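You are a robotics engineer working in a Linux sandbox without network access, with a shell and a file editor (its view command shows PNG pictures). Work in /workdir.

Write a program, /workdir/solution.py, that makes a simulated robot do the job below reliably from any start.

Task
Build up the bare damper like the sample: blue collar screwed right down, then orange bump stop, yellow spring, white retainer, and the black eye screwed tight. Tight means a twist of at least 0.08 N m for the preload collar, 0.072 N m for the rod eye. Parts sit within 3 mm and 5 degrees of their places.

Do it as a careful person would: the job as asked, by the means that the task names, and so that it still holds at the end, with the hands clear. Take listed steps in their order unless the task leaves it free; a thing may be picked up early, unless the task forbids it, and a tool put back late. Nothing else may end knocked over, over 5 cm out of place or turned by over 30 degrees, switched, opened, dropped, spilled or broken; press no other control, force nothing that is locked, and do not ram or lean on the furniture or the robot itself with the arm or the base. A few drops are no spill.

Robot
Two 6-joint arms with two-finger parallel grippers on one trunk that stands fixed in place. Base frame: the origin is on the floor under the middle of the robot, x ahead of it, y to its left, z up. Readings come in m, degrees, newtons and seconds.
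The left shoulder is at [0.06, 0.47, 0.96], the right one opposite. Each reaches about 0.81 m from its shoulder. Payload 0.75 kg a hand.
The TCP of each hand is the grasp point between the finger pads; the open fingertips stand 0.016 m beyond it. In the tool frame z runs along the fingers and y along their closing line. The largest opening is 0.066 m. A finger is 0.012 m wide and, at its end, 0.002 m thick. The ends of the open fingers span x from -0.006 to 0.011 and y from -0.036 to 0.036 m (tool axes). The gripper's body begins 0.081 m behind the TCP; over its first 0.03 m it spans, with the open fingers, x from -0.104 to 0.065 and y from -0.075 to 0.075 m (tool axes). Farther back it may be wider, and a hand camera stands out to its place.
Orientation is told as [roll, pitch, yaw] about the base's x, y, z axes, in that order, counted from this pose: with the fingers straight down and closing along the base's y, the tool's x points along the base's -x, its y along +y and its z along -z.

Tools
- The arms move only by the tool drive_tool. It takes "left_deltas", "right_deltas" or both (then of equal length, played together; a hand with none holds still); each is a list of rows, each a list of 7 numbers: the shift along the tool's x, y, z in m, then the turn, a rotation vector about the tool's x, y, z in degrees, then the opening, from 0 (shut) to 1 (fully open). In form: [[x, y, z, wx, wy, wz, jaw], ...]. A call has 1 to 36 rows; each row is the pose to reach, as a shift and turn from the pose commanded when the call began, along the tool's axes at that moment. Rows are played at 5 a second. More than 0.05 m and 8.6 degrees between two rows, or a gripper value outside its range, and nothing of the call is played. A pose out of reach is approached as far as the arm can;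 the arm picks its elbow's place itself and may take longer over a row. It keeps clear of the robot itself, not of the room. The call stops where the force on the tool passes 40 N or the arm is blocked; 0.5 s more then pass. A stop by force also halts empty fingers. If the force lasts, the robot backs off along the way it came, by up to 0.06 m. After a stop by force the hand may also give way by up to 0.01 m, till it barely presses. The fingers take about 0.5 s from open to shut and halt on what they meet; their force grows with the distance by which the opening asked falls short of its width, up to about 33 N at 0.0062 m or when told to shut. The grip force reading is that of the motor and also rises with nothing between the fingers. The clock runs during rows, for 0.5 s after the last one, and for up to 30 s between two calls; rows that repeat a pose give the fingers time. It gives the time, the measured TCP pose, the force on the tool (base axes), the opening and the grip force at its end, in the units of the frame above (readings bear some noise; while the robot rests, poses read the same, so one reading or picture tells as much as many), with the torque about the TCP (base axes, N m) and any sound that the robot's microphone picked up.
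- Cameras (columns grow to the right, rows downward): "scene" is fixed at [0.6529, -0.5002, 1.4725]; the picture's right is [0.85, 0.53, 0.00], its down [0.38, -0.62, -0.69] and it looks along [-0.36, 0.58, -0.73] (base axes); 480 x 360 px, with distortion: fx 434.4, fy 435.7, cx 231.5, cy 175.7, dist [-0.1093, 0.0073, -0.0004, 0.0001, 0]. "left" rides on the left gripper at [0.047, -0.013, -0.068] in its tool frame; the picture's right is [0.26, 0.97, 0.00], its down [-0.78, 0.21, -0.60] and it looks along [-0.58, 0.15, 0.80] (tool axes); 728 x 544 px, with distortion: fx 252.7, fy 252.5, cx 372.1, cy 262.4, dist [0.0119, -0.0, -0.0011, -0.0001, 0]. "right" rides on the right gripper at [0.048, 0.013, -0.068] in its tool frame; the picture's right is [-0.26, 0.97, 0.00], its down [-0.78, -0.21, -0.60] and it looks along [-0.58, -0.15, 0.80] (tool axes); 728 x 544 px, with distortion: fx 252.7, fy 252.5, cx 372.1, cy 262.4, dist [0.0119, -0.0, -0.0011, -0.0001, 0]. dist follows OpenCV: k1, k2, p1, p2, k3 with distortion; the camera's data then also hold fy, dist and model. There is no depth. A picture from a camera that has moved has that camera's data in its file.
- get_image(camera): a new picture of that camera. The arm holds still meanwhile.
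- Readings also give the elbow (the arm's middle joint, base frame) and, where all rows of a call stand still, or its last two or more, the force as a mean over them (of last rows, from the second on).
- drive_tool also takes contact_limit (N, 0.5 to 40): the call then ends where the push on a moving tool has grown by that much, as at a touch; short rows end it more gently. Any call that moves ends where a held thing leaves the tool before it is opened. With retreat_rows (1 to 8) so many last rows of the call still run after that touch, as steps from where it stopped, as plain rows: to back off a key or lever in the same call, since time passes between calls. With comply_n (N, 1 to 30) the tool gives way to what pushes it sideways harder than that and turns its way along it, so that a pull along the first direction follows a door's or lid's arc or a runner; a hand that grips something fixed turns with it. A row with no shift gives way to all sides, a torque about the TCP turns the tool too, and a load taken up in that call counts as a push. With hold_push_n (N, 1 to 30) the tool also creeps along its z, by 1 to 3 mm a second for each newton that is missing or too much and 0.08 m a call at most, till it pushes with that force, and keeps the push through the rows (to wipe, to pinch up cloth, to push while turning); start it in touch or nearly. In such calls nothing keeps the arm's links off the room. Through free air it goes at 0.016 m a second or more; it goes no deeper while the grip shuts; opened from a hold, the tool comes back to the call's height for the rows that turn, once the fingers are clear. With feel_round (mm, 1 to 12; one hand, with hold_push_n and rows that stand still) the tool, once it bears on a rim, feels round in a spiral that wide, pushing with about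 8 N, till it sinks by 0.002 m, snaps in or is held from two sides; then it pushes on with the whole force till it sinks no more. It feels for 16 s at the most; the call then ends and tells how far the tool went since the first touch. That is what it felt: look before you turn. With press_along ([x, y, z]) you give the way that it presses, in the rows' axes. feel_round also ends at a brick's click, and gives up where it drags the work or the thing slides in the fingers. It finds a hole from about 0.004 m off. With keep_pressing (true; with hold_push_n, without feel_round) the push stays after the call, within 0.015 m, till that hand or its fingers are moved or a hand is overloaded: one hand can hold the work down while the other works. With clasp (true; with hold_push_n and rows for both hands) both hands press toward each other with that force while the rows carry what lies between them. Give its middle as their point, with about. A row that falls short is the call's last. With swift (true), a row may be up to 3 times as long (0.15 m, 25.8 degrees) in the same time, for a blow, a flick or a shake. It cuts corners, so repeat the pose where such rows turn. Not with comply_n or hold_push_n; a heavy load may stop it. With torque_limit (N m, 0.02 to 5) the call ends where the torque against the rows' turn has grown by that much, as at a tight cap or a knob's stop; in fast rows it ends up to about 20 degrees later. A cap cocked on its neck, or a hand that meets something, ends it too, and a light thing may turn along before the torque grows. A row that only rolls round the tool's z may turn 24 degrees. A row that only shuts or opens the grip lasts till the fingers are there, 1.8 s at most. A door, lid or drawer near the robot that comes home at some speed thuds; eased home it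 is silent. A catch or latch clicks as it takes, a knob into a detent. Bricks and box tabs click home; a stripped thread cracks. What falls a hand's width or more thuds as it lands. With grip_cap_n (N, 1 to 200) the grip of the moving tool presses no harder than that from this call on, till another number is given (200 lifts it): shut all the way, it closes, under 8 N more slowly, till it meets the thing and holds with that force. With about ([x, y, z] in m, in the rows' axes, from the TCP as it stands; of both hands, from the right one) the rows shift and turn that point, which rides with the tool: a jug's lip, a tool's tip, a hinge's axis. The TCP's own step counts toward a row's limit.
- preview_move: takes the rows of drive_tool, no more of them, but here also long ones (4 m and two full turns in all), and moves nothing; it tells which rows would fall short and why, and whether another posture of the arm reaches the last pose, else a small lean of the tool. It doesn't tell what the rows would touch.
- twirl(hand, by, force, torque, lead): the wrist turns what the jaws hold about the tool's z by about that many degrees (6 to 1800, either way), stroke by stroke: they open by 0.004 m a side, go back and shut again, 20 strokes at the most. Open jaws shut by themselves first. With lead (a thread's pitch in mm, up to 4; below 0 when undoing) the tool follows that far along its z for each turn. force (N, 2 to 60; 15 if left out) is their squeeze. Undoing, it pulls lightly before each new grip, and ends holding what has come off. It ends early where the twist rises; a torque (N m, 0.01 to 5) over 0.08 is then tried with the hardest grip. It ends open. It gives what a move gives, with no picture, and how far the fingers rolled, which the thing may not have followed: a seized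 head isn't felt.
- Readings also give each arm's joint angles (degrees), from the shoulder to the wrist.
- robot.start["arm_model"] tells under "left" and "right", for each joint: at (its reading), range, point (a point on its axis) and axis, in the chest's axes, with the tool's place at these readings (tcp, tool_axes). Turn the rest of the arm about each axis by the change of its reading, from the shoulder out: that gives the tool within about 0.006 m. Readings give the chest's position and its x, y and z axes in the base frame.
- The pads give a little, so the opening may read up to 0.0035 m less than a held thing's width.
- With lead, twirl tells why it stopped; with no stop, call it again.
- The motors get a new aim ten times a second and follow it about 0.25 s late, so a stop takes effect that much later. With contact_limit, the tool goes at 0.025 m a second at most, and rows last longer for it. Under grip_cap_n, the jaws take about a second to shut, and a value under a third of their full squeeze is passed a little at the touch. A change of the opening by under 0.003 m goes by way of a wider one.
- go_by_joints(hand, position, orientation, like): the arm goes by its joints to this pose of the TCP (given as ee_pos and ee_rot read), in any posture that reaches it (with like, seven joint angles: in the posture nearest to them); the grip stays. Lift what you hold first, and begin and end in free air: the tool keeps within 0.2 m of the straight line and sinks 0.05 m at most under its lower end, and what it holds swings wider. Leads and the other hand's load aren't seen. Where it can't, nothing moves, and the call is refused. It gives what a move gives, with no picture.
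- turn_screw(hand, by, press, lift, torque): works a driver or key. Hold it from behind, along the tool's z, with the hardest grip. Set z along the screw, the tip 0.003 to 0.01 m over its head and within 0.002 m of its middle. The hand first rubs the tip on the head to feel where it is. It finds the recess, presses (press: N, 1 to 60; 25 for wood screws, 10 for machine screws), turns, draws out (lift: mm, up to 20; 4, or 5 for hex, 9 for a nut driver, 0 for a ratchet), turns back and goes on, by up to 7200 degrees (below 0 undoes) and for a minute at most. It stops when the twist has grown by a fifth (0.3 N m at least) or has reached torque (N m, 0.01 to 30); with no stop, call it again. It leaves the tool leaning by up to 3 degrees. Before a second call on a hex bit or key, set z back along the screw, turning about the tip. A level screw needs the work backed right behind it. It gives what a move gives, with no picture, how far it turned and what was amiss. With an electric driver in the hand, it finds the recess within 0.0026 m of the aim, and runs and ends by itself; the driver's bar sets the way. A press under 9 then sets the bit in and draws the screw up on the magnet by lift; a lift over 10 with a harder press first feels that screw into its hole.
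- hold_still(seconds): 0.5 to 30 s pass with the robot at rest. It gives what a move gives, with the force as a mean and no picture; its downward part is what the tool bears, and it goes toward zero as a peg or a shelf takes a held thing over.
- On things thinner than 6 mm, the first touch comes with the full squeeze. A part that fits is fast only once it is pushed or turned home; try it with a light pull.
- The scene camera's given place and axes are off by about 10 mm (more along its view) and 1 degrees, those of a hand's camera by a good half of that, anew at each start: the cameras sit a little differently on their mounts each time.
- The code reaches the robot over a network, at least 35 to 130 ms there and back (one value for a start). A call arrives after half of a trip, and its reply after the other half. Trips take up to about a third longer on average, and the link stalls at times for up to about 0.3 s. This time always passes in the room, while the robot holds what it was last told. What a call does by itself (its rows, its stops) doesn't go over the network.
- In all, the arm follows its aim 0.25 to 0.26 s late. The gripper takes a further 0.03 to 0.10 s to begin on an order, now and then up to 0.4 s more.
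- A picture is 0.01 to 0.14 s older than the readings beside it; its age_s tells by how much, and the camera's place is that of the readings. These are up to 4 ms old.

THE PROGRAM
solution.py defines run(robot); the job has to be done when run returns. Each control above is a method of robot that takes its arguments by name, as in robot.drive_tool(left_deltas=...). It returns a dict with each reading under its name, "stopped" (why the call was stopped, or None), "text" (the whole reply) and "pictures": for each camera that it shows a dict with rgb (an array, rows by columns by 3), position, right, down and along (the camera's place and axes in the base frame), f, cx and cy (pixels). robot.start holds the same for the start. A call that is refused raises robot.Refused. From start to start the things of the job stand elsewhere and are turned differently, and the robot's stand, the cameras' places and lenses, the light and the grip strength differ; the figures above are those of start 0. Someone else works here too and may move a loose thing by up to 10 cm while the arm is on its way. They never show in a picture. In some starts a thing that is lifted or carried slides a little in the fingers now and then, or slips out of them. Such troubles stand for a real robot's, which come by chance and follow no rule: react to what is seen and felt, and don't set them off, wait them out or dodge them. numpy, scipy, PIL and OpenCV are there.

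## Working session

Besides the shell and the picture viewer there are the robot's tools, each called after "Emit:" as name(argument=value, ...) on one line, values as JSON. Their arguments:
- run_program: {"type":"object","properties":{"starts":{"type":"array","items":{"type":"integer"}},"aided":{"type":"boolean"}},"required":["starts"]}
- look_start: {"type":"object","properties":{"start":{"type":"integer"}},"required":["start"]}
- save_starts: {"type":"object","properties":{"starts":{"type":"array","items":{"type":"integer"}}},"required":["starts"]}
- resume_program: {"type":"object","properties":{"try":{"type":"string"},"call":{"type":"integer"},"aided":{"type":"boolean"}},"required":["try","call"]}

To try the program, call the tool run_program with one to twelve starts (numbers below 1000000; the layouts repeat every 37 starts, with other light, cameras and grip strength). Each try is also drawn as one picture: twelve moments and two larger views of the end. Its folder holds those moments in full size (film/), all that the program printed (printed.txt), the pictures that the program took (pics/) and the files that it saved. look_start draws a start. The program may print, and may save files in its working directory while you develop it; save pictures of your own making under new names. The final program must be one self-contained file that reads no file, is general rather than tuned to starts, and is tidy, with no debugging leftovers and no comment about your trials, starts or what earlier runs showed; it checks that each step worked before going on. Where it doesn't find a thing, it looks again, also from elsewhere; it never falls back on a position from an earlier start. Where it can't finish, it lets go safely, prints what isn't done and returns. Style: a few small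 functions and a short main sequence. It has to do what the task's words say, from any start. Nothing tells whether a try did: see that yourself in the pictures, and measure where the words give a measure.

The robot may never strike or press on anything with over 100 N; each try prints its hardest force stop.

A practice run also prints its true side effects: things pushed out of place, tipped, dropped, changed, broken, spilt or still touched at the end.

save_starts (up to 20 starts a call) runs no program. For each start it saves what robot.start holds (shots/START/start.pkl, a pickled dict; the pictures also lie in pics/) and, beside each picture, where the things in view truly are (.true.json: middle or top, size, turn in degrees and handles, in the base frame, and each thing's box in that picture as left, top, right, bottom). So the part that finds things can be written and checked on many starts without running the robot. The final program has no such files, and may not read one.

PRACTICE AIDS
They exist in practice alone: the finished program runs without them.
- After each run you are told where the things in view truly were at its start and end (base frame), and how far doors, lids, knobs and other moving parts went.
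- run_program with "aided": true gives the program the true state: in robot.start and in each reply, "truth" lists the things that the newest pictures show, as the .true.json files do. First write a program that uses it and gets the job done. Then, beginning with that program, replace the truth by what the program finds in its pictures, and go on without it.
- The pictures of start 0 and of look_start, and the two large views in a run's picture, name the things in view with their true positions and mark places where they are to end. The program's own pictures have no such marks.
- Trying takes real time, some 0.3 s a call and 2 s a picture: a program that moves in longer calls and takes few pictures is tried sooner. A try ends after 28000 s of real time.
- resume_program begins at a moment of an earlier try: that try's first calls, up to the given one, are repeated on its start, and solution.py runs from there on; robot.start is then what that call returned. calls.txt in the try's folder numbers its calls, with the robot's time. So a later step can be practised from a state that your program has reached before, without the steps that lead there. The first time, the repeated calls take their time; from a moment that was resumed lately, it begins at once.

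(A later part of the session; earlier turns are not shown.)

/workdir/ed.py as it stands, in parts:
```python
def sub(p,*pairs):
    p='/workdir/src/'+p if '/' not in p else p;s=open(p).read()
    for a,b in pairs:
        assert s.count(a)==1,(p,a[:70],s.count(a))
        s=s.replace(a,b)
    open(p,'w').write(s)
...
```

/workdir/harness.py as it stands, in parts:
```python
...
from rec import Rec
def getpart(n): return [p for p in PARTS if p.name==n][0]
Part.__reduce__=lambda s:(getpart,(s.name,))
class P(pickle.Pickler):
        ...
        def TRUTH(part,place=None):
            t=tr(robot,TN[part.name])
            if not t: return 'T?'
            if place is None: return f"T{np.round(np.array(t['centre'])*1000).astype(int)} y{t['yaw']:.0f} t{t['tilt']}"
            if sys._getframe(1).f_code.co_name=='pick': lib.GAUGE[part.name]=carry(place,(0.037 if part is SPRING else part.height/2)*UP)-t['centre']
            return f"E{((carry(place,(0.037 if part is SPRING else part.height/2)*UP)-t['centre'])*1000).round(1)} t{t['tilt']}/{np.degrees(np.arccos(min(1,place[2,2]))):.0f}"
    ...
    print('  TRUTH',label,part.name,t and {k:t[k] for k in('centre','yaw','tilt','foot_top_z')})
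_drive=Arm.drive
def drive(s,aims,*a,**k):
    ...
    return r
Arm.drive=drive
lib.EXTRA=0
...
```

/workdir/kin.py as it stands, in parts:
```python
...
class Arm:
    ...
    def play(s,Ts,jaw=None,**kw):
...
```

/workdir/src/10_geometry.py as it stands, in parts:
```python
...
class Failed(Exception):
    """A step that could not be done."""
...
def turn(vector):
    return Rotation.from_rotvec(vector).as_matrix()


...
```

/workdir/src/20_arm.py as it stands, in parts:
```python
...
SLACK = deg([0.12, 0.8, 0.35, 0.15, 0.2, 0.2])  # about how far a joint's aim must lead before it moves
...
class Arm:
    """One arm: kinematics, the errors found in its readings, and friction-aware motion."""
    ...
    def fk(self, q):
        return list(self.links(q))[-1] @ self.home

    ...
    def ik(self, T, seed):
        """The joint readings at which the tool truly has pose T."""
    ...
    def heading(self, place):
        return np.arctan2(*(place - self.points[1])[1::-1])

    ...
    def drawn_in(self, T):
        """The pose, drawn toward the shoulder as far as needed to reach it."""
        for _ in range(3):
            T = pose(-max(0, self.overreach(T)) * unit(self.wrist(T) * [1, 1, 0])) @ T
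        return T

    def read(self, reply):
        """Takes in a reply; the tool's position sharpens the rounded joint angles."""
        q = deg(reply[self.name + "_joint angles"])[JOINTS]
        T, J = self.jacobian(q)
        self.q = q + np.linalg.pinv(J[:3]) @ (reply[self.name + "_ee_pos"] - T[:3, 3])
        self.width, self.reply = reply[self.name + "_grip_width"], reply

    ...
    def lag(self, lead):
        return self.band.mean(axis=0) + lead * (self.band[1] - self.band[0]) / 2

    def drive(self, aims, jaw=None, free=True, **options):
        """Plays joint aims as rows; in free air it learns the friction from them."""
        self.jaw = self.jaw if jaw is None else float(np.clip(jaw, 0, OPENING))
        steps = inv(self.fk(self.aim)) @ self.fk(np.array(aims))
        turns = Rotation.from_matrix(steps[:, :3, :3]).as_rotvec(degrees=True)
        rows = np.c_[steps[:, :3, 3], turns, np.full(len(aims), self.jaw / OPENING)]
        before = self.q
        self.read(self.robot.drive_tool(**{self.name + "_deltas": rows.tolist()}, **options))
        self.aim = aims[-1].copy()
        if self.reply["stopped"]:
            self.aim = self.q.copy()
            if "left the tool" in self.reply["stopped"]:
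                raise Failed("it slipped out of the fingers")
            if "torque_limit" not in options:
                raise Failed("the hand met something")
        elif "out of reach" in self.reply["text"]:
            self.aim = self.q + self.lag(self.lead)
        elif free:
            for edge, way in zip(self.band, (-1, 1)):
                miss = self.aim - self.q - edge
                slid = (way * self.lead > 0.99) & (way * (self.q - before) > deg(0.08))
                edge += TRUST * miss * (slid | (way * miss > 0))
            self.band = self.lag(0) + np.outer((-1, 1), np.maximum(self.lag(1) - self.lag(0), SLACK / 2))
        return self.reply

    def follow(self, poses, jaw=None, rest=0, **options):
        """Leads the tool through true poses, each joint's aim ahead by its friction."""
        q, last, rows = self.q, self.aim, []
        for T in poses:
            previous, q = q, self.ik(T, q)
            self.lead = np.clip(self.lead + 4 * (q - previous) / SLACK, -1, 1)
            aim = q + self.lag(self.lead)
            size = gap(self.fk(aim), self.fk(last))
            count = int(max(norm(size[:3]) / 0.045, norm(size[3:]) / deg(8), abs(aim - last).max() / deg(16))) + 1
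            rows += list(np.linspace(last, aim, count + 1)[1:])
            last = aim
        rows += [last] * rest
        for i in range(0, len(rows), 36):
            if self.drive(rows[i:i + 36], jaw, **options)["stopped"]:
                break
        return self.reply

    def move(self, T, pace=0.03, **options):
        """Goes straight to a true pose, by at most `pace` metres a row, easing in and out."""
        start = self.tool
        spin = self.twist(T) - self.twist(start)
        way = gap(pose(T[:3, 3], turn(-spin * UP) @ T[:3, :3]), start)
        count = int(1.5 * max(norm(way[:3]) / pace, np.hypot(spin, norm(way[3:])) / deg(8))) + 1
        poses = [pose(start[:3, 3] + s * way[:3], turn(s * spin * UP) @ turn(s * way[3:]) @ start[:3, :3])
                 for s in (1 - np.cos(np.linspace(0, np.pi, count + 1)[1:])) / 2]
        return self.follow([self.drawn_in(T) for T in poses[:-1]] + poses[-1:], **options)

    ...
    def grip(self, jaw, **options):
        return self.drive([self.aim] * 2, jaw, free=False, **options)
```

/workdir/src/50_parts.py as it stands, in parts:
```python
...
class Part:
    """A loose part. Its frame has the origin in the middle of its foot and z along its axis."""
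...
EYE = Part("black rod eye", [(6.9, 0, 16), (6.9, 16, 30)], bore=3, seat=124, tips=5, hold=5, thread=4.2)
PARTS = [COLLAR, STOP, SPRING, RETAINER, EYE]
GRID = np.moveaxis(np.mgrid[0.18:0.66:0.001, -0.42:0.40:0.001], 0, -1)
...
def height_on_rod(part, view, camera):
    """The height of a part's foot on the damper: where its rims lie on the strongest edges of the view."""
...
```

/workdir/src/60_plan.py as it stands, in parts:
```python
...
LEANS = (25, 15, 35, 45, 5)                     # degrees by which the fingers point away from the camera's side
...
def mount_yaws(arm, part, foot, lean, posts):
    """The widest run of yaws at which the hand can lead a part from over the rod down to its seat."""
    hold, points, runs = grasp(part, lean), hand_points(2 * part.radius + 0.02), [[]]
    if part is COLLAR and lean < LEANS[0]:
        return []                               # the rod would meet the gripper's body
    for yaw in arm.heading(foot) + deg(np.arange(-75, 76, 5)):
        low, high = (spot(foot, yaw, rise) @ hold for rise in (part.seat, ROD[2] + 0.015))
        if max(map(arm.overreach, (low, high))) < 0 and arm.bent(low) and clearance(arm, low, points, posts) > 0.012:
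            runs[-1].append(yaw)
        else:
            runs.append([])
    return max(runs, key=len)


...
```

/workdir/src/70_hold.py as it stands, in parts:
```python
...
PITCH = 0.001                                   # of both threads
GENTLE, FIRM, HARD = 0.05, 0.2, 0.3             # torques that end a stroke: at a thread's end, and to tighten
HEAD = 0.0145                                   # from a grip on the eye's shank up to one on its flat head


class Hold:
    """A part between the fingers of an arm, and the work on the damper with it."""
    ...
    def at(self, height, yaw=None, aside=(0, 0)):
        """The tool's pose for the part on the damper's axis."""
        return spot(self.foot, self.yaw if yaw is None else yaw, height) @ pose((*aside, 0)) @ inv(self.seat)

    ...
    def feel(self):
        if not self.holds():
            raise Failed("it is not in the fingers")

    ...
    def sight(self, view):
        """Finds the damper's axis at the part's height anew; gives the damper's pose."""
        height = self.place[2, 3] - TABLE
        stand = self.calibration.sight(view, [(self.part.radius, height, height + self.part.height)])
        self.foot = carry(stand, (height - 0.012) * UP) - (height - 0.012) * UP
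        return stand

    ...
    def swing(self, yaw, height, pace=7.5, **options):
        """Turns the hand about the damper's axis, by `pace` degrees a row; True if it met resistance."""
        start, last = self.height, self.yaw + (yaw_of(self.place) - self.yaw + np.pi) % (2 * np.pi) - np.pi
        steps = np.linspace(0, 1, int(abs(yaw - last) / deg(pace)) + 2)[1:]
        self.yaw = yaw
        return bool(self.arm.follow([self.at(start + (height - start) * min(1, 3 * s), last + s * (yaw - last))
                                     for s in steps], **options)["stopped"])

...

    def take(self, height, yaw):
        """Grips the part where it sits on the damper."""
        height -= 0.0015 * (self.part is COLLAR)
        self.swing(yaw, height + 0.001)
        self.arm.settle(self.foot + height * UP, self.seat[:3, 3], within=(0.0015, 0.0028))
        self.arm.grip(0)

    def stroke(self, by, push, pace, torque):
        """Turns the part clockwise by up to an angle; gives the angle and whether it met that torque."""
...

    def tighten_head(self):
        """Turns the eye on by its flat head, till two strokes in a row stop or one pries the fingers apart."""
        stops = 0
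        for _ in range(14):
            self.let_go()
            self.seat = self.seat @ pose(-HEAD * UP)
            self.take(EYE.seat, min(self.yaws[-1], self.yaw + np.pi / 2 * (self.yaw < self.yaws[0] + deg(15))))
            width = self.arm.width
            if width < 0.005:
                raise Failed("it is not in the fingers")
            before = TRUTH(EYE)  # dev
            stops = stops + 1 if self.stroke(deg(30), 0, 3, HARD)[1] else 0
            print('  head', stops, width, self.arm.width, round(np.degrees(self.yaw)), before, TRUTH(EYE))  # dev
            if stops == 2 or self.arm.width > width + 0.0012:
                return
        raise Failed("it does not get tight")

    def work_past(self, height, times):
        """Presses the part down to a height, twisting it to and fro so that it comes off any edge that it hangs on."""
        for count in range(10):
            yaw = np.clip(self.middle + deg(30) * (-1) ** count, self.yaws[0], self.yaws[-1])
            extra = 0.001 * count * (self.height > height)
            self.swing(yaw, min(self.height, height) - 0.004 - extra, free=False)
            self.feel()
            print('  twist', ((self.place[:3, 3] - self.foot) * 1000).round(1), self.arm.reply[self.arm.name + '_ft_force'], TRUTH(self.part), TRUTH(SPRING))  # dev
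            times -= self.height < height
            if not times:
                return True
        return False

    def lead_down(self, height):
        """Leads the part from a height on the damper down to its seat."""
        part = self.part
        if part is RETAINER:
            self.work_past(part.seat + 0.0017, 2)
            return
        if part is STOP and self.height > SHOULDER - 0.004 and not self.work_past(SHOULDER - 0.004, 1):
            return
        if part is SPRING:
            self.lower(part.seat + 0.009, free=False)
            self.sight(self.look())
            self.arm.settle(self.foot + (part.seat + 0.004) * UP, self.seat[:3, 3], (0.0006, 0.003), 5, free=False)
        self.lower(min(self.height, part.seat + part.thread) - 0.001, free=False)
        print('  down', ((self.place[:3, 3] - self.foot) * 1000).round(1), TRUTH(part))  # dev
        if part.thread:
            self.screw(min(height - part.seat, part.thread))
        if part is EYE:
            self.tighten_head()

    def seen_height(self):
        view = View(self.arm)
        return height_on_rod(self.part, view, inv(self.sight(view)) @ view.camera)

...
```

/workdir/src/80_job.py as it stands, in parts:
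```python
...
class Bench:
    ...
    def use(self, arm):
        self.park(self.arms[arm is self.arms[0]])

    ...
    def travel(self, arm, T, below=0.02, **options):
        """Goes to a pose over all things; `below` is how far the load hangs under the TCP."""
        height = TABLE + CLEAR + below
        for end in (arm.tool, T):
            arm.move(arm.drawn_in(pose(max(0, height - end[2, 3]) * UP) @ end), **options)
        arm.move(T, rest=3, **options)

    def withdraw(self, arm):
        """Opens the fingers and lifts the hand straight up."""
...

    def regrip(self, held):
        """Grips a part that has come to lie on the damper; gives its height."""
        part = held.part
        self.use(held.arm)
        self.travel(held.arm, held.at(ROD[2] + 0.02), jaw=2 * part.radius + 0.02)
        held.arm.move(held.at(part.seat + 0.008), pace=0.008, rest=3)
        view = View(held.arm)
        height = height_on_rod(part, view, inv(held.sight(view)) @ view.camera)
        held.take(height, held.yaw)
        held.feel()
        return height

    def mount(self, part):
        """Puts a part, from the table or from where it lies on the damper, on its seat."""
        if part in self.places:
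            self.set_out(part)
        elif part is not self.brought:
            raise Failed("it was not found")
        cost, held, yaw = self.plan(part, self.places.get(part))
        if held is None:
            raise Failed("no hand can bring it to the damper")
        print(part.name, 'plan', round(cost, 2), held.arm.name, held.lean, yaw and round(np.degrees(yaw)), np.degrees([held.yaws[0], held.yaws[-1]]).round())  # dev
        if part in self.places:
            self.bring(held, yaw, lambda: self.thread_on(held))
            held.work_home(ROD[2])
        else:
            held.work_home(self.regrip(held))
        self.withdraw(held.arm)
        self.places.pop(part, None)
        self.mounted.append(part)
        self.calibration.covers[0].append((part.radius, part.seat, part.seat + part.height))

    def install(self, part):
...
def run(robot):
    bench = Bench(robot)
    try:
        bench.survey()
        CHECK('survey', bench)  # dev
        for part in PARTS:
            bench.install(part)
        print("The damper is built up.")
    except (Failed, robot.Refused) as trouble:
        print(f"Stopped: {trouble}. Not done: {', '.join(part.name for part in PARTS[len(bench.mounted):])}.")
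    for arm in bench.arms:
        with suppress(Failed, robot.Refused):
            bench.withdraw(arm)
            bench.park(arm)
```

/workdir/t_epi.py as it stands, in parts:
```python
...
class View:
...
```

```bash
cd /workdir; cp -r src /tmp/src_v5; cat ed.py; python - <<'E'
from ed import *
sub('src/20_arm.py',
('''    def drive(self, aims, jaw=None, free=True, **options):
        """Plays joint aims as rows; in free air it learns the friction from them."""
''','''    def play(self, aims, jaw=None, free=True, **options):
        """Plays joint aims as the rows of one call; in free air it learns the friction from them."""
'''),
('''        self.read(self.robot.drive_tool(**{self.name + "_deltas": rows.tolist()}, **options))
''','''        try:
            self.read(self.robot.drive_tool(**{self.name + "_deltas": rows.tolist()}, **options))
        except self.robot.Refused as refusal:
            raise Failed(f"a move was refused ({refusal})") from refusal
'''),
('''        return self.reply

    def follow(self, poses, jaw=None, rest=0, **options):
        """Leads the tool through true poses, each joint's aim ahead by its friction."""
        q, last, rows = self.q, self.aim, []
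        for T in poses:
            previous, q = q, self.ik(T, q)
            self.lead = np.clip(self.lead + 4 * (q - previous) / SLACK, -1, 1)
            aim = q + self.lag(self.lead)
            size = gap(self.fk(aim), self.fk(last))
            count = int(max(norm(size[:3]) / 0.045, norm(size[3:]) / deg(8), abs(aim - last).max() / deg(16))) + 1
            rows += list(np.linspace(last, aim, count + 1)[1:])
            last = aim
        rows += [last] * rest
        for i in range(0, len(rows), 36):
            if self.drive(rows[i:i + 36], jaw, **options)["stopped"]:
                break
        return self.reply
''','''
    def drive(self, aims, **options):
        """Goes through joint aims, in rows and calls that are short enough; True if a torque stopped it."""
        rows = []
        for last, aim in itertools.pairwise([self.aim, *aims]):
            size = gap(self.fk(aim), self.fk(last))
            count = int(max(norm(size[:3]) / 0.045, norm(size[3:]) / deg(8), abs(aim - last).max() / deg(16))) + 1
            rows += list(np.linspace(last, aim, count + 1)[1:])
        for i in range(0, len(rows), 36):
            self.play(rows[i:i + 36], **options)
            if self.reply["stopped"]:
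                return True
        return False

    def follow(self, poses, rest=0, **options):
        """Leads the tool through true poses, each joint's aim ahead by its friction."""
        q, aims = self.q, []
        for T in poses:
            previous, q = q, self.ik(T, q)
            self.lead = np.clip(self.lead + 4 * (q - previous) / SLACK, -1, 1)
            aims.append(q + self.lag(self.lead))
        return self.drive(aims + aims[-1:] * rest, **options)
'''),
('''        return self.follow([self.drawn_in(T)''','''        self.follow([self.drawn_in(T)'''),
('''        return self.drive([self.aim] * 2, jaw, free=False, **options)''','''        self.drive([self.aim] * 2, jaw=jaw, free=False, **options)'''))
sub('src/50_parts.py',
('''PARTS = [''','''HEAD = Part("eye's flat head", [(6.9, 0, 15.5)], bore=0, seat=138.5, tips=5, hold=5)
PARTS = ['''))
sub('src/60_plan.py',
('''    for yaw in arm.heading(foot) + deg(np.arange(-75, 76, 5)):
''','''    span = 110 if part is HEAD else 75
    for yaw in arm.heading(foot) + deg(np.arange(-span, span + 1, 5)):
'''))
s=open('src/70_hold.py').read()
a=s.index('    def tighten_head');b=s.index('    def work_past')
s=s[:a]+'''    def sweep(self):
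        """Turns the shut fingers round the eye's head; True once its flats, held back by the seat, pry them apart."""
        self.take(HEAD.seat, self.yaws[-1], grip_cap_n=PRYING)
        while self.arm.width > 0.005 and self.yaw > self.yaws[0] + deg(3):
            width = self.arm.width
            before = TRUTH(EYE)  # dev
            self.swing(max(self.yaws[0], self.yaw - deg(15)), self.height, 3, free=False)
            print('  head', width, self.arm.width, round(np.degrees(self.yaw)), before, TRUTH(EYE))  # dev
            if width < 0.011 and self.arm.width > max(width + 0.001, 0.009):
                return True
        return False

'''+s[b:]
open('src/70_hold.py','w').write(s)
sub('src/70_hold.py',
('''GENTLE, FIRM, HARD = 0.05, 0.2, 0.3             # torques that end a stroke: at a thread's end, and to tighten
HEAD = 0.0145                                   # from a grip on the eye's shank up to one on its flat head
''','''GENTLE, FIRM = 0.05, 0.2                        # torques that end a stroke: at a thread's end, and to tighten
PRYING = 24                                     # a grip on the eye's head that gives way at about 0.3 N m
'''),
('''        if part is EYE:
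            self.tighten_head()
''',''),
('''    def take(self, height, yaw):''','''    def take(self, height, yaw, **options):'''),
('''        self.arm.grip(0)

    def stroke''','''        self.arm.grip(0, **options)

    def stroke'''),
('''        return bool(self.arm.follow([self.at(start + (height - start) * min(1, 3 * s), last + s * (yaw - last))
                                     for s in steps], **options)["stopped"])''',
'''        poses = [self.at(start + (height - start) * min(1, 3 * s), last + s * (yaw - last)) for s in steps]
        return self.arm.follow(poses, **options)'''))
sub('src/80_job.py',
('''    def regrip(self, held):
        """Grips a part that has come to lie on the damper; gives its height."""
        part = held.part
        self.use(held.arm)
        self.travel(held.arm, held.at(ROD[2] + 0.02), jaw=2 * part.radius + 0.02)
        held.arm.move(held.at(part.seat + 0.008), pace=0.008, rest=3)
        view = View(held.arm)
        height = height_on_rod(part, view, inv(held.sight(view)) @ view.camera)
        held.take(height, held.yaw)
        held.feel()
        return height
''','''    def come_to(self, held):
        """Brings the open hand round a part that lies on the damper."""
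        self.use(held.arm)
        self.travel(held.arm, held.at(ROD[2] + 0.02), jaw=2 * held.part.radius + 0.02)
        held.arm.move(held.at(held.part.seat + 0.008), pace=0.008, rest=3)

    def regrip(self, held):
        """Grips a part that has come to lie on the damper; gives its height."""
        self.come_to(held)
        height = held.seen_height()
        held.take(height, held.yaw)
        held.feel()
        return height

    def tighten_eye(self):
        """Finishes the eye by its flat head, which carries more twist than its shank, with the hands in turn."""
        holds, posts = [], self.posts(damper=False)
        for arm in self.arms:
            yaws, lean = max(((mount_yaws(arm, HEAD, self.foot, lean, posts), lean) for lean in LEANS[:3]),
                             key=lambda way: len(way[0]))
            holds += [Hold(self.calibration, arm, HEAD, lean, yaws)] if len(yaws) > 12 else []
        for held in 2 * sorted(holds, key=lambda held: -len(held.yaws)):
            print('head plan', held.arm.name, held.lean, np.degrees([held.yaws[0], held.yaws[-1]]).round())  # dev
            held.yaw = held.middle
            self.come_to(held)
            held.sight(View(held.arm))
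            tight = held.sweep()
            self.withdraw(held.arm)
            if tight:
                return
        raise Failed("it does not get tight")
'''),
('''        self.withdraw(held.arm)
        self.places.pop(part, None)
''','''        self.withdraw(held.arm)
        self.places.pop(part, None)
        if part is EYE:
            self.tighten_eye()
'''),
('''    except (Failed, robot.Refused) as trouble:''','''    except (Failed, robot.Refused) as trouble:'''))
sub('harness.py',('''_drive=Arm.drive''','''_drive=Arm.play'''),('''Arm.drive=drive''','''Arm.play=drive'''),("def getpart(n): return [p for p in PARTS if","def getpart(n): return [p for p in PARTS+[HEAD] if"))
E
cat rec.py; grep -n "\.drive(\|\.follow(\|\.move(" src/*.py | cut -c1-170
```

```text
def sub(p,*pairs):
    p='/workdir/src/'+p if '/' not in p else p;s=open(p).read()
    for a,b in pairs:
        assert s.count(a)==1,(p,a[:70],s.count(a))
        s=s.replace(a,b)
    open(p,'w').write(s)
def between(p,a,b,new):
    "replaces from the start of a up to (not including) b; b=None: to the end"
    p='/workdir/src/'+p;s=open(p).read();i=s.index(a);j=s.index(b,i+1) if b else len(s)
    open(p,'w').write(s[:i]+new+s[j:])
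import pickle, os
class Rec:
    """dev wrapper: logs all calls (without rgb)"""
    def __init__(s,robot):
        s.r=robot;s.start=robot.start;s.Refused=robot.Refused;s.log=[('start',{},s.strip(robot.start))];s.truth=robot.start.get('truth')
    def strip(s,r):
        r=dict(r)
        if r.get('pictures'): r['pictures']={c:{k:v for k,v in p.items() if k!='rgb'} for c,p in r['pictures'].items()}
        return r
    def __getattr__(s,n):
        f=getattr(s.r,n)
        def g(**kw):
            try: r=f(**kw)
            except s.Refused as e:
                s.log.append((n,kw,{'refused':str(e)}));raise
            if r.get('truth') is not None: s.truth=r['truth']
            s.log.append((n,kw,s.strip(r)));return r
        return g
    def note(s,*a): s.log.append(('note',{},a))
    def save(s): pickle.dump(s.log,open('log.pkl','wb'))
src/20_arm.py:153:        return self.drive(aims + aims[-1:] * rest, **options)
src/20_arm.py:163:        self.follow([self.drawn_in(T) for T in poses[:-1]] + poses[-1:], **options)
src/20_arm.py:188:            self.drive([aim] * 3, free=free)
src/20_arm.py:192:        self.drive([self.aim] * 2, jaw=jaw, free=False, **options)
src/70_hold.py:68:        self.arm.move(self.at(height), pace, rest=2, **options)
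src/70_hold.py:84:            arm.drive([(arm.aim + aim) / 2] + [aim] * 3, free=False)
src/70_hold.py:97:            self.arm.drive([aim + way * SWAY] * 3, free=False)
src/70_hold.py:126:        return self.arm.follow(poses, **options)
src/80_job.py:29:            arm.move(home, pace=0.045)
src/80_job.py:42:                arm.move(arm.drawn_in(station), pace=0.045, jaw=OPENING, rest=4)
src/80_job.py:123:            arm.move(arm.drawn_in(pose(max(0, height - end[2, 3]) * UP) @ end), **options)
src/80_job.py:124:        arm.move(T, rest=3, **options)
src/80_job.py:134:                    arm.move(arm.drawn_in(pose(rise * UP) @ arm.tool), pace=0.015, free=False)
src/80_job.py:152:                arm.move(target, pace=0.008, rest=2, jaw=2 * part.radius + 0.018)
src/80_job.py:167:        arm.move(pose(0.008 * UP) @ place @ hold, pace=0.008, rest=3)
src/80_job.py:168:        arm.move(pose(-0.001 * UP) @ place @ hold, pace=0.003, rest=3, free=False)
src/80_job.py:177:            held.arm.move(held.arm.drawn_in(pose(0.03 * UP) @ held.arm.tool), pace=0.008, rest=3)
src/80_job.py:197:        held.arm.move(held.at(held.part.seat + 0.008), pace=0.008, rest=3)Traceback (most recent call last):
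  File "<stdin>", line 152, in <module>
  File "/workdir/ed.py", line 2, in sub
    p='/workdir/src/'+p if '/' not in p else p;s=open(p).read()
                                                 ~~~~^^^
FileNotFoundError: [Errno 2] No such file or directory: '/workdir/src/harness.py'
```

```bash
cd /workdir; python - <<'E'
from ed import *
sub('./harness.py',('''_drive=Arm.drive''','''_drive=Arm.play'''),('''Arm.drive=drive''','''Arm.play=drive'''),("def getpart(n): return [p for p in PARTS if","def getpart(n): return [p for p in PARTS+[HEAD] if"))
E
python -c "import harness"; sed -n 95,165p src/20_arm.py; cat solution.py
```

```text
        T, J = self.jacobian(q)
        self.q = q + np.linalg.pinv(J[:3]) @ (reply[self.name + "_ee_pos"] - T[:3, 3])
        self.width, self.reply = reply[self.name + "_grip_width"], reply

    @property
    def tool(self):
        return self.fk(self.q + self.errors[:6])

    def lag(self, lead):
        return self.band.mean(axis=0) + lead * (self.band[1] - self.band[0]) / 2

    def play(self, aims, jaw=None, free=True, **options):
        """Plays joint aims as the rows of one call; in free air it learns the friction from them."""
        self.jaw = self.jaw if jaw is None else float(np.clip(jaw, 0, OPENING))
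        steps = inv(self.fk(self.aim)) @ self.fk(np.array(aims))
        turns = Rotation.from_matrix(steps[:, :3, :3]).as_rotvec(degrees=True)
        rows = np.c_[steps[:, :3, 3], turns, np.full(len(aims), self.jaw / OPENING)]
        before = self.q
        try:
            self.read(self.robot.drive_tool(**{self.name + "_deltas": rows.tolist()}, **options))
        except self.robot.Refused as refusal:
            raise Failed(f"a move was refused ({refusal})") from refusal
        self.aim = aims[-1].copy()
        if self.reply["stopped"]:
            self.aim = self.q.copy()
            if "left the tool" in self.reply["stopped"]:
                raise Failed("it slipped out of the fingers")
            if "torque_limit" not in options:
                raise Failed("the hand met something")
        elif "out of reach" in self.reply["text"]:
            self.aim = self.q + self.lag(self.lead)
        elif free:
            for edge, way in zip(self.band, (-1, 1)):
                miss = self.aim - self.q - edge
                slid = (way * self.lead > 0.99) & (way * (self.q - before) > deg(0.08))
                edge += TRUST * miss * (slid | (way * miss > 0))
            self.band = self.lag(0) + np.outer((-1, 1), np.maximum(self.lag(1) - self.lag(0), SLACK / 2))

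    def drive(self, aims, **options):
        """Goes through joint aims, in rows and calls that are short enough; True if a torque stopped it."""
        rows = []
        for last, aim in itertools.pairwise([self.aim, *aims]):
            size = gap(self.fk(aim), self.fk(last))
            count = int(max(norm(size[:3]) / 0.045, norm(size[3:]) / deg(8), abs(aim - last).max() / deg(16))) + 1
            rows += list(np.linspace(last, aim, count + 1)[1:])
        for i in range(0, len(rows), 36):
            self.play(rows[i:i + 36], **options)
            if self.reply["stopped"]:
                return True
        return False

    def follow(self, poses, rest=0, **options):
        """Leads the tool through true poses, each joint's aim ahead by its friction."""
        q, aims = self.q, []
        for T in poses:
            previous, q = q, self.ik(T, q)
            self.lead = np.clip(self.lead + 4 * (q - previous) / SLACK, -1, 1)
            aims.append(q + self.lag(self.lead))
        return self.drive(aims + aims[-1:] * rest, **options)

    def move(self, T, pace=0.03, **options):
        """Goes straight to a true pose, by at most `pace` metres a row, easing in and out."""
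        start = self.tool
        spin = self.twist(T) - self.twist(start)
        way = gap(pose(T[:3, 3], turn(-spin * UP) @ T[:3, :3]), start)
        count = int(1.5 * max(norm(way[:3]) / pace, np.hypot(spin, norm(way[3:])) / deg(8))) + 1
        poses = [pose(start[:3, 3] + s * way[:3], turn(s * spin * UP) @ turn(s * way[3:]) @ start[:3, :3])
                 for s in (1 - np.cos(np.linspace(0, np.pi, count + 1)[1:])) / 2]
        self.follow([self.drawn_in(T) for T in poses[:-1]] + poses[-1:], **options)

    def twist(self, T):
import sys
sys.path.insert(0,'/workdir')
import harness

run=harness.wrap(harness.lib.run)
```

Emit:
run_program(starts=[39,73,66,74,75,76,77,78], aided=true)

```text
start 39: the program ran to its end; ended at 1116 s after 622 calls; force stops 1, the hardest at 40 N; side effects: none; picture: runs/034_start39/film.png
truly, at the start (base frame, m): bump stop middle [0.36, 0.106, 0.756], turned -29.0 degrees; coil spring middle [0.457, 0.112, 0.787], turned -39.0 degrees; spring retainer middle [0.442, -0.115, 0.754], turned -22.0 degrees; preload collar middle [0.409, 0.051, 0.754], turned -171.0 degrees; rod eye middle [0.509, -0.087, 0.765], turned -126.0 degrees; cooling head middle [0.46, -0.405, 0.764], turned -90.0 degrees; wide model wheel middle [0.63, -0.19, 0.776], turned -90.0 degrees; narrow model wheel middle [0.625, -0.085, 0.771], turned -40.0 degrees; silencer middle [0.565, -0.378, 0.757], turned -90.0 degrees; cylinder liner middle [0.44, -0.475, 0.755], turned -90.0 degrees
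truly, at the end (base frame, m): bump stop middle [0.485, 0.01, 0.844], turned 30.0 degrees; coil spring middle [0.485, 0.01, 0.833], turned -41.0 degrees; spring retainer middle [0.485, 0.01, 0.869], turned 43.0 degrees; preload collar middle [0.485, 0.01, 0.791], turned -157.0 degrees; rod eye middle [0.485, 0.01, 0.889], turned -163.0 degrees; cooling head middle [0.46, -0.405, 0.764], turned -90.0 degrees; cylinder liner middle [0.44, -0.475, 0.755], turned -90.0 degrees; silencer middle [0.565, -0.378, 0.757], turned -90.0 degrees
truly, parts that move: shock absorber rod slides from 0 (shut) to 11 (open) mm: -0 at the start, -0 to -0 on the way, -0 at the end; tester switch slides from 0 (shut) to 10 (open) mm: 0 at the start, 0 to 0 on the way, 0 at the end; servo arm turns from -70 (shut) to 70 (open) degrees: 20 at the start, 20 to 20 on the way, 20 at the end; tester knob turns from 0 (shut) to 135 (open) degrees: 45 at the start, 45 to 45 on the way, 45 at the end; top desk cabinet drawer slides from 0 (shut) to 315 (open) mm: 0 at the start, 0 to 0 on the way, 0 at the end
!! call 202 orange bump stop: the hand met something hand z0.7707 T[359 104 756] y-28 t0
!! call 319 white retainer: it is not where it was hand z0.7983 T[419 -20 754] y-23 t0
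collar T[485  10 791] y-157 t0 | stop T[485  10 844] y30 t0 | spring T[485  10 833] y-41 t0 | retainer T[485  10 869] y43 t0 | eye T[485  10 889] y-163 t0

start 73: the program ran to its end; ended at 887 s after 418 calls; force stops 0; side effects: none; picture: runs/034_start73/film.png
truly, at the start (base frame, m): bump stop middle [0.312, -0.05, 0.756], turned -57.0 degrees; coil spring middle [0.318, 0.003, 0.787], turned 140.0 degrees; spring retainer middle [0.427, -0.248, 0.754], turned 86.0 degrees; preload collar middle [0.406, -0.055, 0.754], turned -170.0 degrees; rod eye middle [0.363, -0.248, 0.765], turned -170.0 degrees; hub carrier middle [0.567, 0.039, 0.766], turned -120.0 degrees; hub carrier middle [0.568, 0.086, 0.766], turned -70.0 degrees; model shock absorber middle [0.567, -0.015, 0.757], turned -90.0 degrees; model shock absorber middle [0.567, -0.05, 0.757], turned -90.0 degrees; shock absorber rod middle [0.592, -0.015, 0.757], slid to -0.0 (shut 0.0, open 0.011); shock absorber rod middle [0.592, -0.05, 0.757], slid to -0.0 (shut 0.0, open 0.011); tester switch middle [0.64, 0.01, 0.78], slid to 0.0 (shut 0.0, open 0.01)
truly, at the end (base frame, m): bump stop middle [0.435, -0.14, 0.844], turned -91.0 degrees; coil spring middle [0.435, -0.14, 0.833], turned 98.0 degrees; spring retainer middle [0.435, -0.14, 0.869], turned 9.0 degrees; preload collar middle [0.435, -0.14, 0.791], turned -171.0 degrees; rod eye middle [0.435, -0.14, 0.889], turned 122.0 degrees; cooling head middle [0.41, -0.555, 0.764], turned -90.0 degrees; cylinder liner middle [0.39, -0.625, 0.755], turned -90.0 degrees; silencer middle [0.515, -0.528, 0.757], turned -90.0 degrees; wide model wheel middle [0.58, -0.34, 0.776], turned -90.0 degrees
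truly, parts that move: shock absorber rod slides from 0 (shut) to 11 (open) mm: -0 at the start, -0 to -0 on the way, -0 at the end; tester switch slides from 0 (shut) to 10 (open) mm: 0 at the start, 0 to 0 on the way, 0 at the end; tester knob turns from 0 (shut) to 135 (open) degrees: 45 at the start, 45 to 45 on the way, 45 at the end; servo arm turns from -70 (shut) to 70 (open) degrees: 20 at the start, 20 to 20 on the way, 20 at the end; top desk cabinet drawer slides from 0 (shut) to 315 (open) mm: 0 at the start, 0 to 0 on the way, 0 at the end
!! call 208 white retainer: it is not where it was hand z0.7956 T[ 357 -291  754] y80 t0
collar T[ 435 -140  791] y-171 t0 | stop T[ 435 -140  844] y-91 t0 | spring T[ 435 -140  833] y98 t0 | retainer T[ 435 -140  869] y9 t0 | eye T[ 435 -140  889] y122 t0

start 66: the program ran to its end; ended at 853 s after 399 calls; force stops 0; side effects: none; picture: runs/034_start66/film.png
truly, at the start (base frame, m): bump stop middle [0.366, -0.015, 0.756], turned -64.0 degrees; coil spring middle [0.501, 0.075, 0.787], turned -65.0 degrees; spring retainer middle [0.562, -0.16, 0.754], turned -142.0 degrees; preload collar middle [0.397, 0.121, 0.754], turned 164.0 degrees; rod eye middle [0.505, -0.205, 0.765], turned -178.0 degrees; wheel nut middle [0.442, 0.216, 0.78], turned -75.0 degrees; wheel nut middle [0.41, 0.247, 0.78], turned -25.0 degrees; hub carrier middle [0.445, 0.216, 0.766], turned -75.0 degrees; model shock absorber middle [0.482, 0.178, 0.757], turned -45.0 degrees; hub carrier middle [0.411, 0.25, 0.766], turned -25.0 degrees; model shock absorber middle [0.507, 0.153, 0.757], turned -45.0 degrees; shock absorber rod middle [0.5, 0.196, 0.757], slid to -0.0 (shut 0.0, open 0.011); shock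 absorber rod middle [0.525, 0.171, 0.757], slid to -0.0 (shut 0.0, open 0.011); tester switch middle [0.516, 0.247, 0.78], slid to 0.0 (shut 0.0, open 0.01); tester knob middle [0.541, 0.265, 0.782], turned to 45.0 degrees (shut 0.0, open 135.0); drive shaft middle [0.402, 0.345, 0.753], turned -49.0 degrees
truly, at the end (base frame, m): bump stop middle [0.477, -0.003, 0.844], turned -43.0 degrees; coil spring middle [0.478, -0.004, 0.833], turned -85.0 degrees; spring retainer middle [0.478, -0.004, 0.869], turned -158.0 degrees; preload collar middle [0.477, -0.004, 0.791], turned 124.0 degrees; rod eye middle [0.477, -0.004, 0.889], turned 109.0 degrees; hub carrier middle [0.411, 0.25, 0.766], turned -25.0 degrees; hub carrier middle [0.445, 0.216, 0.766], turned -75.0 degrees; tester switch middle [0.516, 0.247, 0.78], slid to 0.0 (shut 0.0, open 0.01); model shock absorber middle [0.482, 0.178, 0.757], turned -45.0 degrees; shock absorber rod middle [0.5, 0.196, 0.757], slid to -0.0 (shut 0.0, open 0.011); servo tester middle [0.549, 0.273, 0.763], turned -45.0 degrees
truly, parts that move: shock absorber rod slides from 0 (shut) to 11 (open) mm: -0 at the start, -0 to -0 on the way, -0 at the end; tester switch slides from 0 (shut) to 10 (open) mm: 0 at the start, 0 to 0 on the way, 0 at the end; tester knob turns from 0 (shut) to 135 (open) degrees: 45 at the start, 45 to 45 on the way, 45 at the end; servo arm turns from -70 (shut) to 70 (open) degrees: 20 at the start, 20 to 20 on the way, 20 at the end
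collar T[477  -4 791] y124 t0 | stop T[477  -3 844] y-43 t0 | spring T[478  -4 833] y-85 t0 | retainer T[478  -4 869] y-158 t0 | eye T[477  -4 889] y109 t0

start 74: the program ran to its end; ended at 802 s after 412 calls; force stops 0; side effects: none; picture: runs/034_start74/film.png
truly, at the start (base frame, m): bump stop middle [0.316, 0.022, 0.756], turned -69.0 degrees; coil spring middle [0.354, 0.153, 0.787], turned -109.0 degrees; spring retainer middle [0.524, -0.143, 0.754], turned -100.0 degrees; preload collar middle [0.384, 0.054, 0.754], turned -77.0 degrees; rod eye middle [0.415, -0.05, 0.765], turned 19.0 degrees; wheel nut middle [0.41, 0.247, 0.78], turned -25.0 degrees; wheel nut middle [0.442, 0.216, 0.78], turned -75.0 degrees; hub carrier middle [0.411, 0.25, 0.766], turned -25.0 degrees; hub carrier middle [0.445, 0.216, 0.766], turned -75.0 degrees; model shock absorber middle [0.482, 0.178, 0.757], turned -45.0 degrees; tester switch middle [0.516, 0.247, 0.78], slid to 0.0 (shut 0.0, open 0.01); shock absorber rod middle [0.5, 0.196, 0.757], slid to -0.0 (shut 0.0, open 0.011); model shock absorber middle [0.507, 0.153, 0.757], turned -45.0 degrees; drive shaft middle [0.402, 0.345, 0.753], turned -49.0 degrees; tester knob middle [0.541, 0.265, 0.782], turned to 45.0 degrees (shut 0.0, open 135.0); shock absorber rod middle [0.525, 0.171, 0.757], slid to -0.0 (shut 0.0, open 0.011)
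truly, at the end (base frame, m): bump stop middle [0.477, -0.004, 0.844], turned -115.0 degrees; coil spring middle [0.477, -0.003, 0.833], turned -67.0 degrees; spring retainer middle [0.477, -0.003, 0.869], turned -55.0 degrees; preload collar middle [0.477, -0.004, 0.791], turned -87.0 degrees; rod eye middle [0.477, -0.004, 0.889], turned -85.0 degrees; drive shaft middle [0.402, 0.345, 0.753], turned -49.0 degrees; drive shaft middle [0.417, 0.361, 0.753], turned -39.0 degrees; gearbox cover middle [0.332, 0.57, 0.761], turned -139.0 degrees; hub carrier middle [0.411, 0.25, 0.766], turned -25.0 degrees; model rear wing middle [0.488, 0.417, 0.781], turned 39.0 degrees; hub carrier middle [0.445, 0.216, 0.766], turned -75.0 degrees; tester knob middle [0.541, 0.265, 0.782], turned to 45.0 degrees (shut 0.0, open 135.0); nine volt battery middle [0.564, 0.311, 0.778], turned -45.0 degrees; model shock absorber middle [0.482, 0.178, 0.757], turned -45.0 degrees; shock absorber rod middle [0.5, 0.196, 0.757], slid to -0.0 (shut 0.0, open 0.011); servo tester middle [0.549, 0.273, 0.763], turned -45.0 degrees
truly, parts that move: tester switch slides from 0 (shut) to 10 (open) mm: 0 at the start, 0 to 0 on the way, 0 at the end; shock absorber rod slides from 0 (shut) to 11 (open) mm: -0 at the start, -0 to -0 on the way, -0 at the end; tester knob turns from 0 (shut) to 135 (open) degrees: 45 at the start, 45 to 45 on the way, 45 at the end; top desk cabinet drawer slides from 0 (shut) to 315 (open) mm: 0 at the start, 0 to 0 on the way, 0 at the end; servo arm turns from -70 (shut) to 70 (open) degrees: 20 at the start, 20 to 20 on the way, 20 at the end
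collar T[477  -4 791] y-87 t0 | stop T[477  -4 844] y-115 t0 | spring T[477  -3 833] y-67 t0 | retainer T[477  -3 869] y-55 t0 | eye T[477  -4 889] y-85 t0

start 75: the program ran to its end; ended at 728 s after 348 calls; force stops 0; side effects: none; picture: runs/034_start75/film.png
truly, at the start (base frame, m): bump stop middle [0.299, 0.014, 0.756], turned 84.0 degrees; coil spring middle [0.482, 0.155, 0.787], turned -29.0 degrees; spring retainer middle [0.356, -0.058, 0.754], turned 76.0 degrees; preload collar middle [0.392, 0.038, 0.754], turned 19.0 degrees; rod eye middle [0.41, -0.118, 0.765], turned -153.0 degrees; wheel nut middle [0.565, 0.185, 0.78], turned -70.0 degrees; wheel nut middle [0.565, 0.14, 0.78], turned -120.0 degrees; hub carrier middle [0.568, 0.186, 0.766], turned -70.0 degrees; hub carrier middle [0.567, 0.139, 0.766], turned -120.0 degrees; model shock absorber middle [0.567, 0.085, 0.757], turned -90.0 degrees; model shock absorber middle [0.567, 0.05, 0.757], turned -90.0 degrees; shock absorber rod middle [0.592, 0.085, 0.757], slid to -0.0 (shut 0.0, open 0.011); tester switch middle [0.64, 0.11, 0.78], slid to 0.0 (shut 0.0, open 0.01); shock absorber rod middle [0.592, 0.05, 0.757], slid to -0.0 (shut 0.0, open 0.011); drive shaft middle [0.628, 0.26, 0.753], turned -94.0 degrees; drive shaft middle [0.65, 0.26, 0.753], turned -84.0 degrees
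truly, at the end (base frame, m): bump stop middle [0.435, -0.04, 0.844], turned -6.0 degrees; coil spring middle [0.435, -0.04, 0.833], turned -76.0 degrees; spring retainer middle [0.435, -0.04, 0.869], turned 40.0 degrees; preload collar middle [0.435, -0.04, 0.791], turned 43.0 degrees; rod eye middle [0.435, -0.04, 0.889], turned 137.0 degrees; cooling head middle [0.41, -0.455, 0.764], turned -90.0 degrees; cylinder liner middle [0.39, -0.525, 0.755], turned -90.0 degrees; silencer middle [0.515, -0.428, 0.757], turned -90.0 degrees
truly, parts that move: shock absorber rod slides from 0 (shut) to 11 (open) mm: -0 at the start, -0 to -0 on the way, -0 at the end; tester switch slides from 0 (shut) to 10 (open) mm: 0 at the start, 0 to 0 on the way, 0 at the end; tester knob turns from 0 (shut) to 135 (open) degrees: 45 at the start, 45 to 45 on the way, 45 at the end; servo arm turns from -70 (shut) to 70 (open) degrees: 20 at the start, 20 to 20 on the way, 20 at the end; top desk cabinet drawer slides from 0 (shut) to 315 (open) mm: 0 at the start, 0 to 0 on the way, 0 at the end
collar T[435 -40 791] y43 t0 | stop T[435 -40 844] y-6 t0 | spring T[435 -40 833] y-76 t0 | retainer T[435 -40 869] y40 t0 | eye T[435 -40 889] y137 t0

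start 76: the program ran to its end; ended at 921 s after 490 calls; force stops 0; side effects: none; picture: runs/034_start76/film.png
truly, at the start (base frame, m): bump stop middle [0.36, 0.106, 0.756], turned -29.0 degrees; coil spring middle [0.457, 0.112, 0.787], turned -39.0 degrees; spring retainer middle [0.442, -0.115, 0.754], turned -22.0 degrees; preload collar middle [0.409, 0.051, 0.754], turned -171.0 degrees; rod eye middle [0.509, -0.087, 0.765], turned -126.0 degrees; narrow model wheel middle [0.625, -0.085, 0.771], turned -40.0 degrees; wide model wheel middle [0.63, -0.19, 0.776], turned -90.0 degrees; model shock absorber middle [0.617, 0.135, 0.757], turned -90.0 degrees; model shock absorber middle [0.617, 0.1, 0.757], turned -90.0 degrees; cooling head middle [0.46, -0.405, 0.764], turned -90.0 degrees; hub carrier middle [0.617, 0.189, 0.766], turned -120.0 degrees; hub carrier middle [0.618, 0.236, 0.766], turned -70.0 degrees; shock absorber rod middle [0.642, 0.135, 0.757], slid to -0.0 (shut 0.0, open 0.011); shock absorber rod middle [0.642, 0.1, 0.757], slid to -0.0 (shut 0.0, open 0.011); silencer middle [0.565, -0.378, 0.757], turned -90.0 degrees
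truly, at the end (base frame, m): bump stop middle [0.485, 0.01, 0.844], turned -105.0 degrees; coil spring middle [0.485, 0.01, 0.833], turned -70.0 degrees; spring retainer middle [0.485, 0.01, 0.869], turned 2.0 degrees; preload collar middle [0.485, 0.01, 0.791], turned 134.0 degrees; rod eye middle [0.485, 0.01, 0.889], turned -90.0 degrees; cooling head middle [0.46, -0.405, 0.764], turned -90.0 degrees; cylinder liner middle [0.44, -0.475, 0.755], turned -90.0 degrees; silencer middle [0.565, -0.378, 0.757], turned -90.0 degrees
truly, parts that move: shock absorber rod slides from 0 (shut) to 11 (open) mm: -0 at the start, -0 to -0 on the way, -0 at the end; tester switch slides from 0 (shut) to 10 (open) mm: 0 at the start, 0 to 0 on the way, 0 at the end; servo arm turns from -70 (shut) to 70 (open) degrees: 20 at the start, 20 to 20 on the way, 20 at the end; tester knob turns from 0 (shut) to 135 (open) degrees: 45 at the start, 45 to 45 on the way, 45 at the end; top desk cabinet drawer slides from 0 (shut) to 315 (open) mm: 0 at the start, 0 to 0 on the way, 0 at the end
collar T[485  10 791] y134 t0 | stop T[485  10 844] y-105 t0 | spring T[485  10 833] y-70 t0 | retainer T[485  10 869] y2 t0 | eye T[485  10 889] y-90 t0

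start 77: the program ran to its end; ended at 1210 s after 616 calls; force stops 0; side effects: none; picture: runs/034_start77/film.png
truly, at the start (base frame, m): bump stop middle [0.378, 0.04, 0.756], turned -16.0 degrees; coil spring middle [0.403, 0.129, 0.787], turned -38.0 degrees; spring retainer middle [0.378, -0.29, 0.754], turned 36.0 degrees; preload collar middle [0.484, -0.005, 0.754], turned -33.0 degrees; rod eye middle [0.355, -0.081, 0.765], turned 14.0 degrees; wheel nut middle [0.565, 0.09, 0.78], turned -120.0 degrees; hub carrier middle [0.567, 0.089, 0.766], turned -120.0 degrees; model shock absorber middle [0.567, 0.035, 0.757], turned -90.0 degrees; hub carrier middle [0.568, 0.136, 0.766], turned -70.0 degrees; model shock absorber middle [0.567, 0.0, 0.757], turned -90.0 degrees; shock absorber rod middle [0.592, 0.035, 0.757], slid to -0.0 (shut 0.0, open 0.011); shock absorber rod middle [0.592, 0.0, 0.757], slid to -0.0 (shut 0.0, open 0.011); tester switch middle [0.64, 0.06, 0.78], slid to 0.0 (shut 0.0, open 0.01); tester knob middle [0.67, 0.055, 0.782], turned to 45.0 degrees (shut 0.0, open 135.0); narrow model wheel middle [0.575, -0.185, 0.771], turned -40.0 degrees; drive shaft middle [0.628, 0.21, 0.753], turned -94.0 degrees
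truly, at the end (base frame, m): bump stop middle [0.435, -0.09, 0.844], turned 1.0 degrees; coil spring middle [0.435, -0.09, 0.833], turned -64.0 degrees; spring retainer middle [0.435, -0.09, 0.869], turned 141.0 degrees; preload collar middle [0.435, -0.09, 0.791], turned 86.0 degrees; rod eye middle [0.435, -0.09, 0.889], turned -128.0 degrees; cooling head middle [0.41, -0.505, 0.764], turned -90.0 degrees; cylinder liner middle [0.39, -0.575, 0.755], turned -90.0 degrees; silencer middle [0.515, -0.478, 0.757], turned -90.0 degrees; wide model wheel middle [0.58, -0.29, 0.776], turned -90.0 degrees
truly, parts that move: shock absorber rod slides from 0 (shut) to 11 (open) mm: -0 at the start, -0 to -0 on the way, -0 at the end; tester switch slides from 0 (shut) to 10 (open) mm: 0 at the start, 0 to 0 on the way, 0 at the end; tester knob turns from 0 (shut) to 135 (open) degrees: 45 at the start, 45 to 45 on the way, 45 at the end; servo arm turns from -70 (shut) to 70 (open) degrees: 20 at the start, 20 to 20 on the way, 20 at the end
!! call 42 blue collar: it is not where it was hand z0.7976 T[514  44 754] y-33 t0
!! call 433 black rod eye: it slipped out of the fingers hand z0.9115 T[435 -90 889] y-91 t0
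!! call 521 black rod eye: it slipped out of the fingers hand z0.9106 T[435 -90 889] y-98 t0
collar T[435 -90 791] y86 t0 | stop T[435 -90 844] y1 t0 | spring T[435 -90 833] y-64 t0 | retainer T[435 -90 869] y141 t0 | eye T[435 -90 889] y-128 t0

start 78: the program ran to its end; ended at 989 s after 482 calls; force stops 0; side effects: none; picture: runs/034_start78/film.png
truly, at the start (base frame, m): bump stop middle [0.29, -0.026, 0.756], turned -161.0 degrees; coil spring middle [0.381, 0.045, 0.787], turned 85.0 degrees; spring retainer middle [0.396, -0.177, 0.754], turned 146.0 degrees; preload collar middle [0.348, -0.012, 0.754], turned 54.0 degrees; rod eye middle [0.394, -0.314, 0.765], turned -60.0 degrees; model shock absorber middle [0.567, 0.035, 0.757], turned -90.0 degrees; model shock absorber middle [0.567, 0.0, 0.757], turned -90.0 degrees; hub carrier middle [0.567, 0.089, 0.766], turned -120.0 degrees; hub carrier middle [0.568, 0.136, 0.766], turned -70.0 degrees; shock absorber rod middle [0.592, 0.035, 0.757], slid to -0.0 (shut 0.0, open 0.011); shock absorber rod middle [0.592, 0.0, 0.757], slid to -0.0 (shut 0.0, open 0.011)
truly, at the end (base frame, m): bump stop middle [0.435, -0.09, 0.844], turned 59.0 degrees; coil spring middle [0.436, -0.09, 0.833], turned 3.0 degrees; spring retainer middle [0.435, -0.09, 0.869], turned 100.0 degrees; preload collar middle [0.435, -0.09, 0.791], turned 43.0 degrees; rod eye middle [0.435, -0.09, 0.889], turned -85.0 degrees; cylinder liner middle [0.39, -0.575, 0.755], turned -90.0 degrees; silencer middle [0.515, -0.478, 0.757], turned -90.0 degrees; wide model wheel middle [0.58, -0.29, 0.776], turned -90.0 degrees
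truly, parts that move: shock absorber rod slides from 0 (shut) to 11 (open) mm: -0 at the start, -0 to -0 on the way, -0 at the end; tester switch slides from 0 (shut) to 10 (open) mm: 0 at the start, 0 to 0 on the way, 0 at the end; tester knob turns from 0 (shut) to 135 (open) degrees: 45 at the start, 45 to 45 on the way, 45 at the end; servo arm turns from -70 (shut) to 70 (open) degrees: 20 at the start, 20 to 20 on the way, 20 at the end; top desk cabinet drawer slides from 0 (shut) to 315 (open) mm: 0 at the start, 0 to 0 on the way, 0 at the end
!! call 394 black rod eye: it slipped out of the fingers hand z0.9082 T[435 -90 889] y-56 t0
collar T[435 -90 791] y43 t0 | stop T[435 -90 844] y59 t0 | spring T[436 -90 833] y3 t0 | retainer T[435 -90 869] y100 t0 | eye T[435 -90 889] y-85 t0
```

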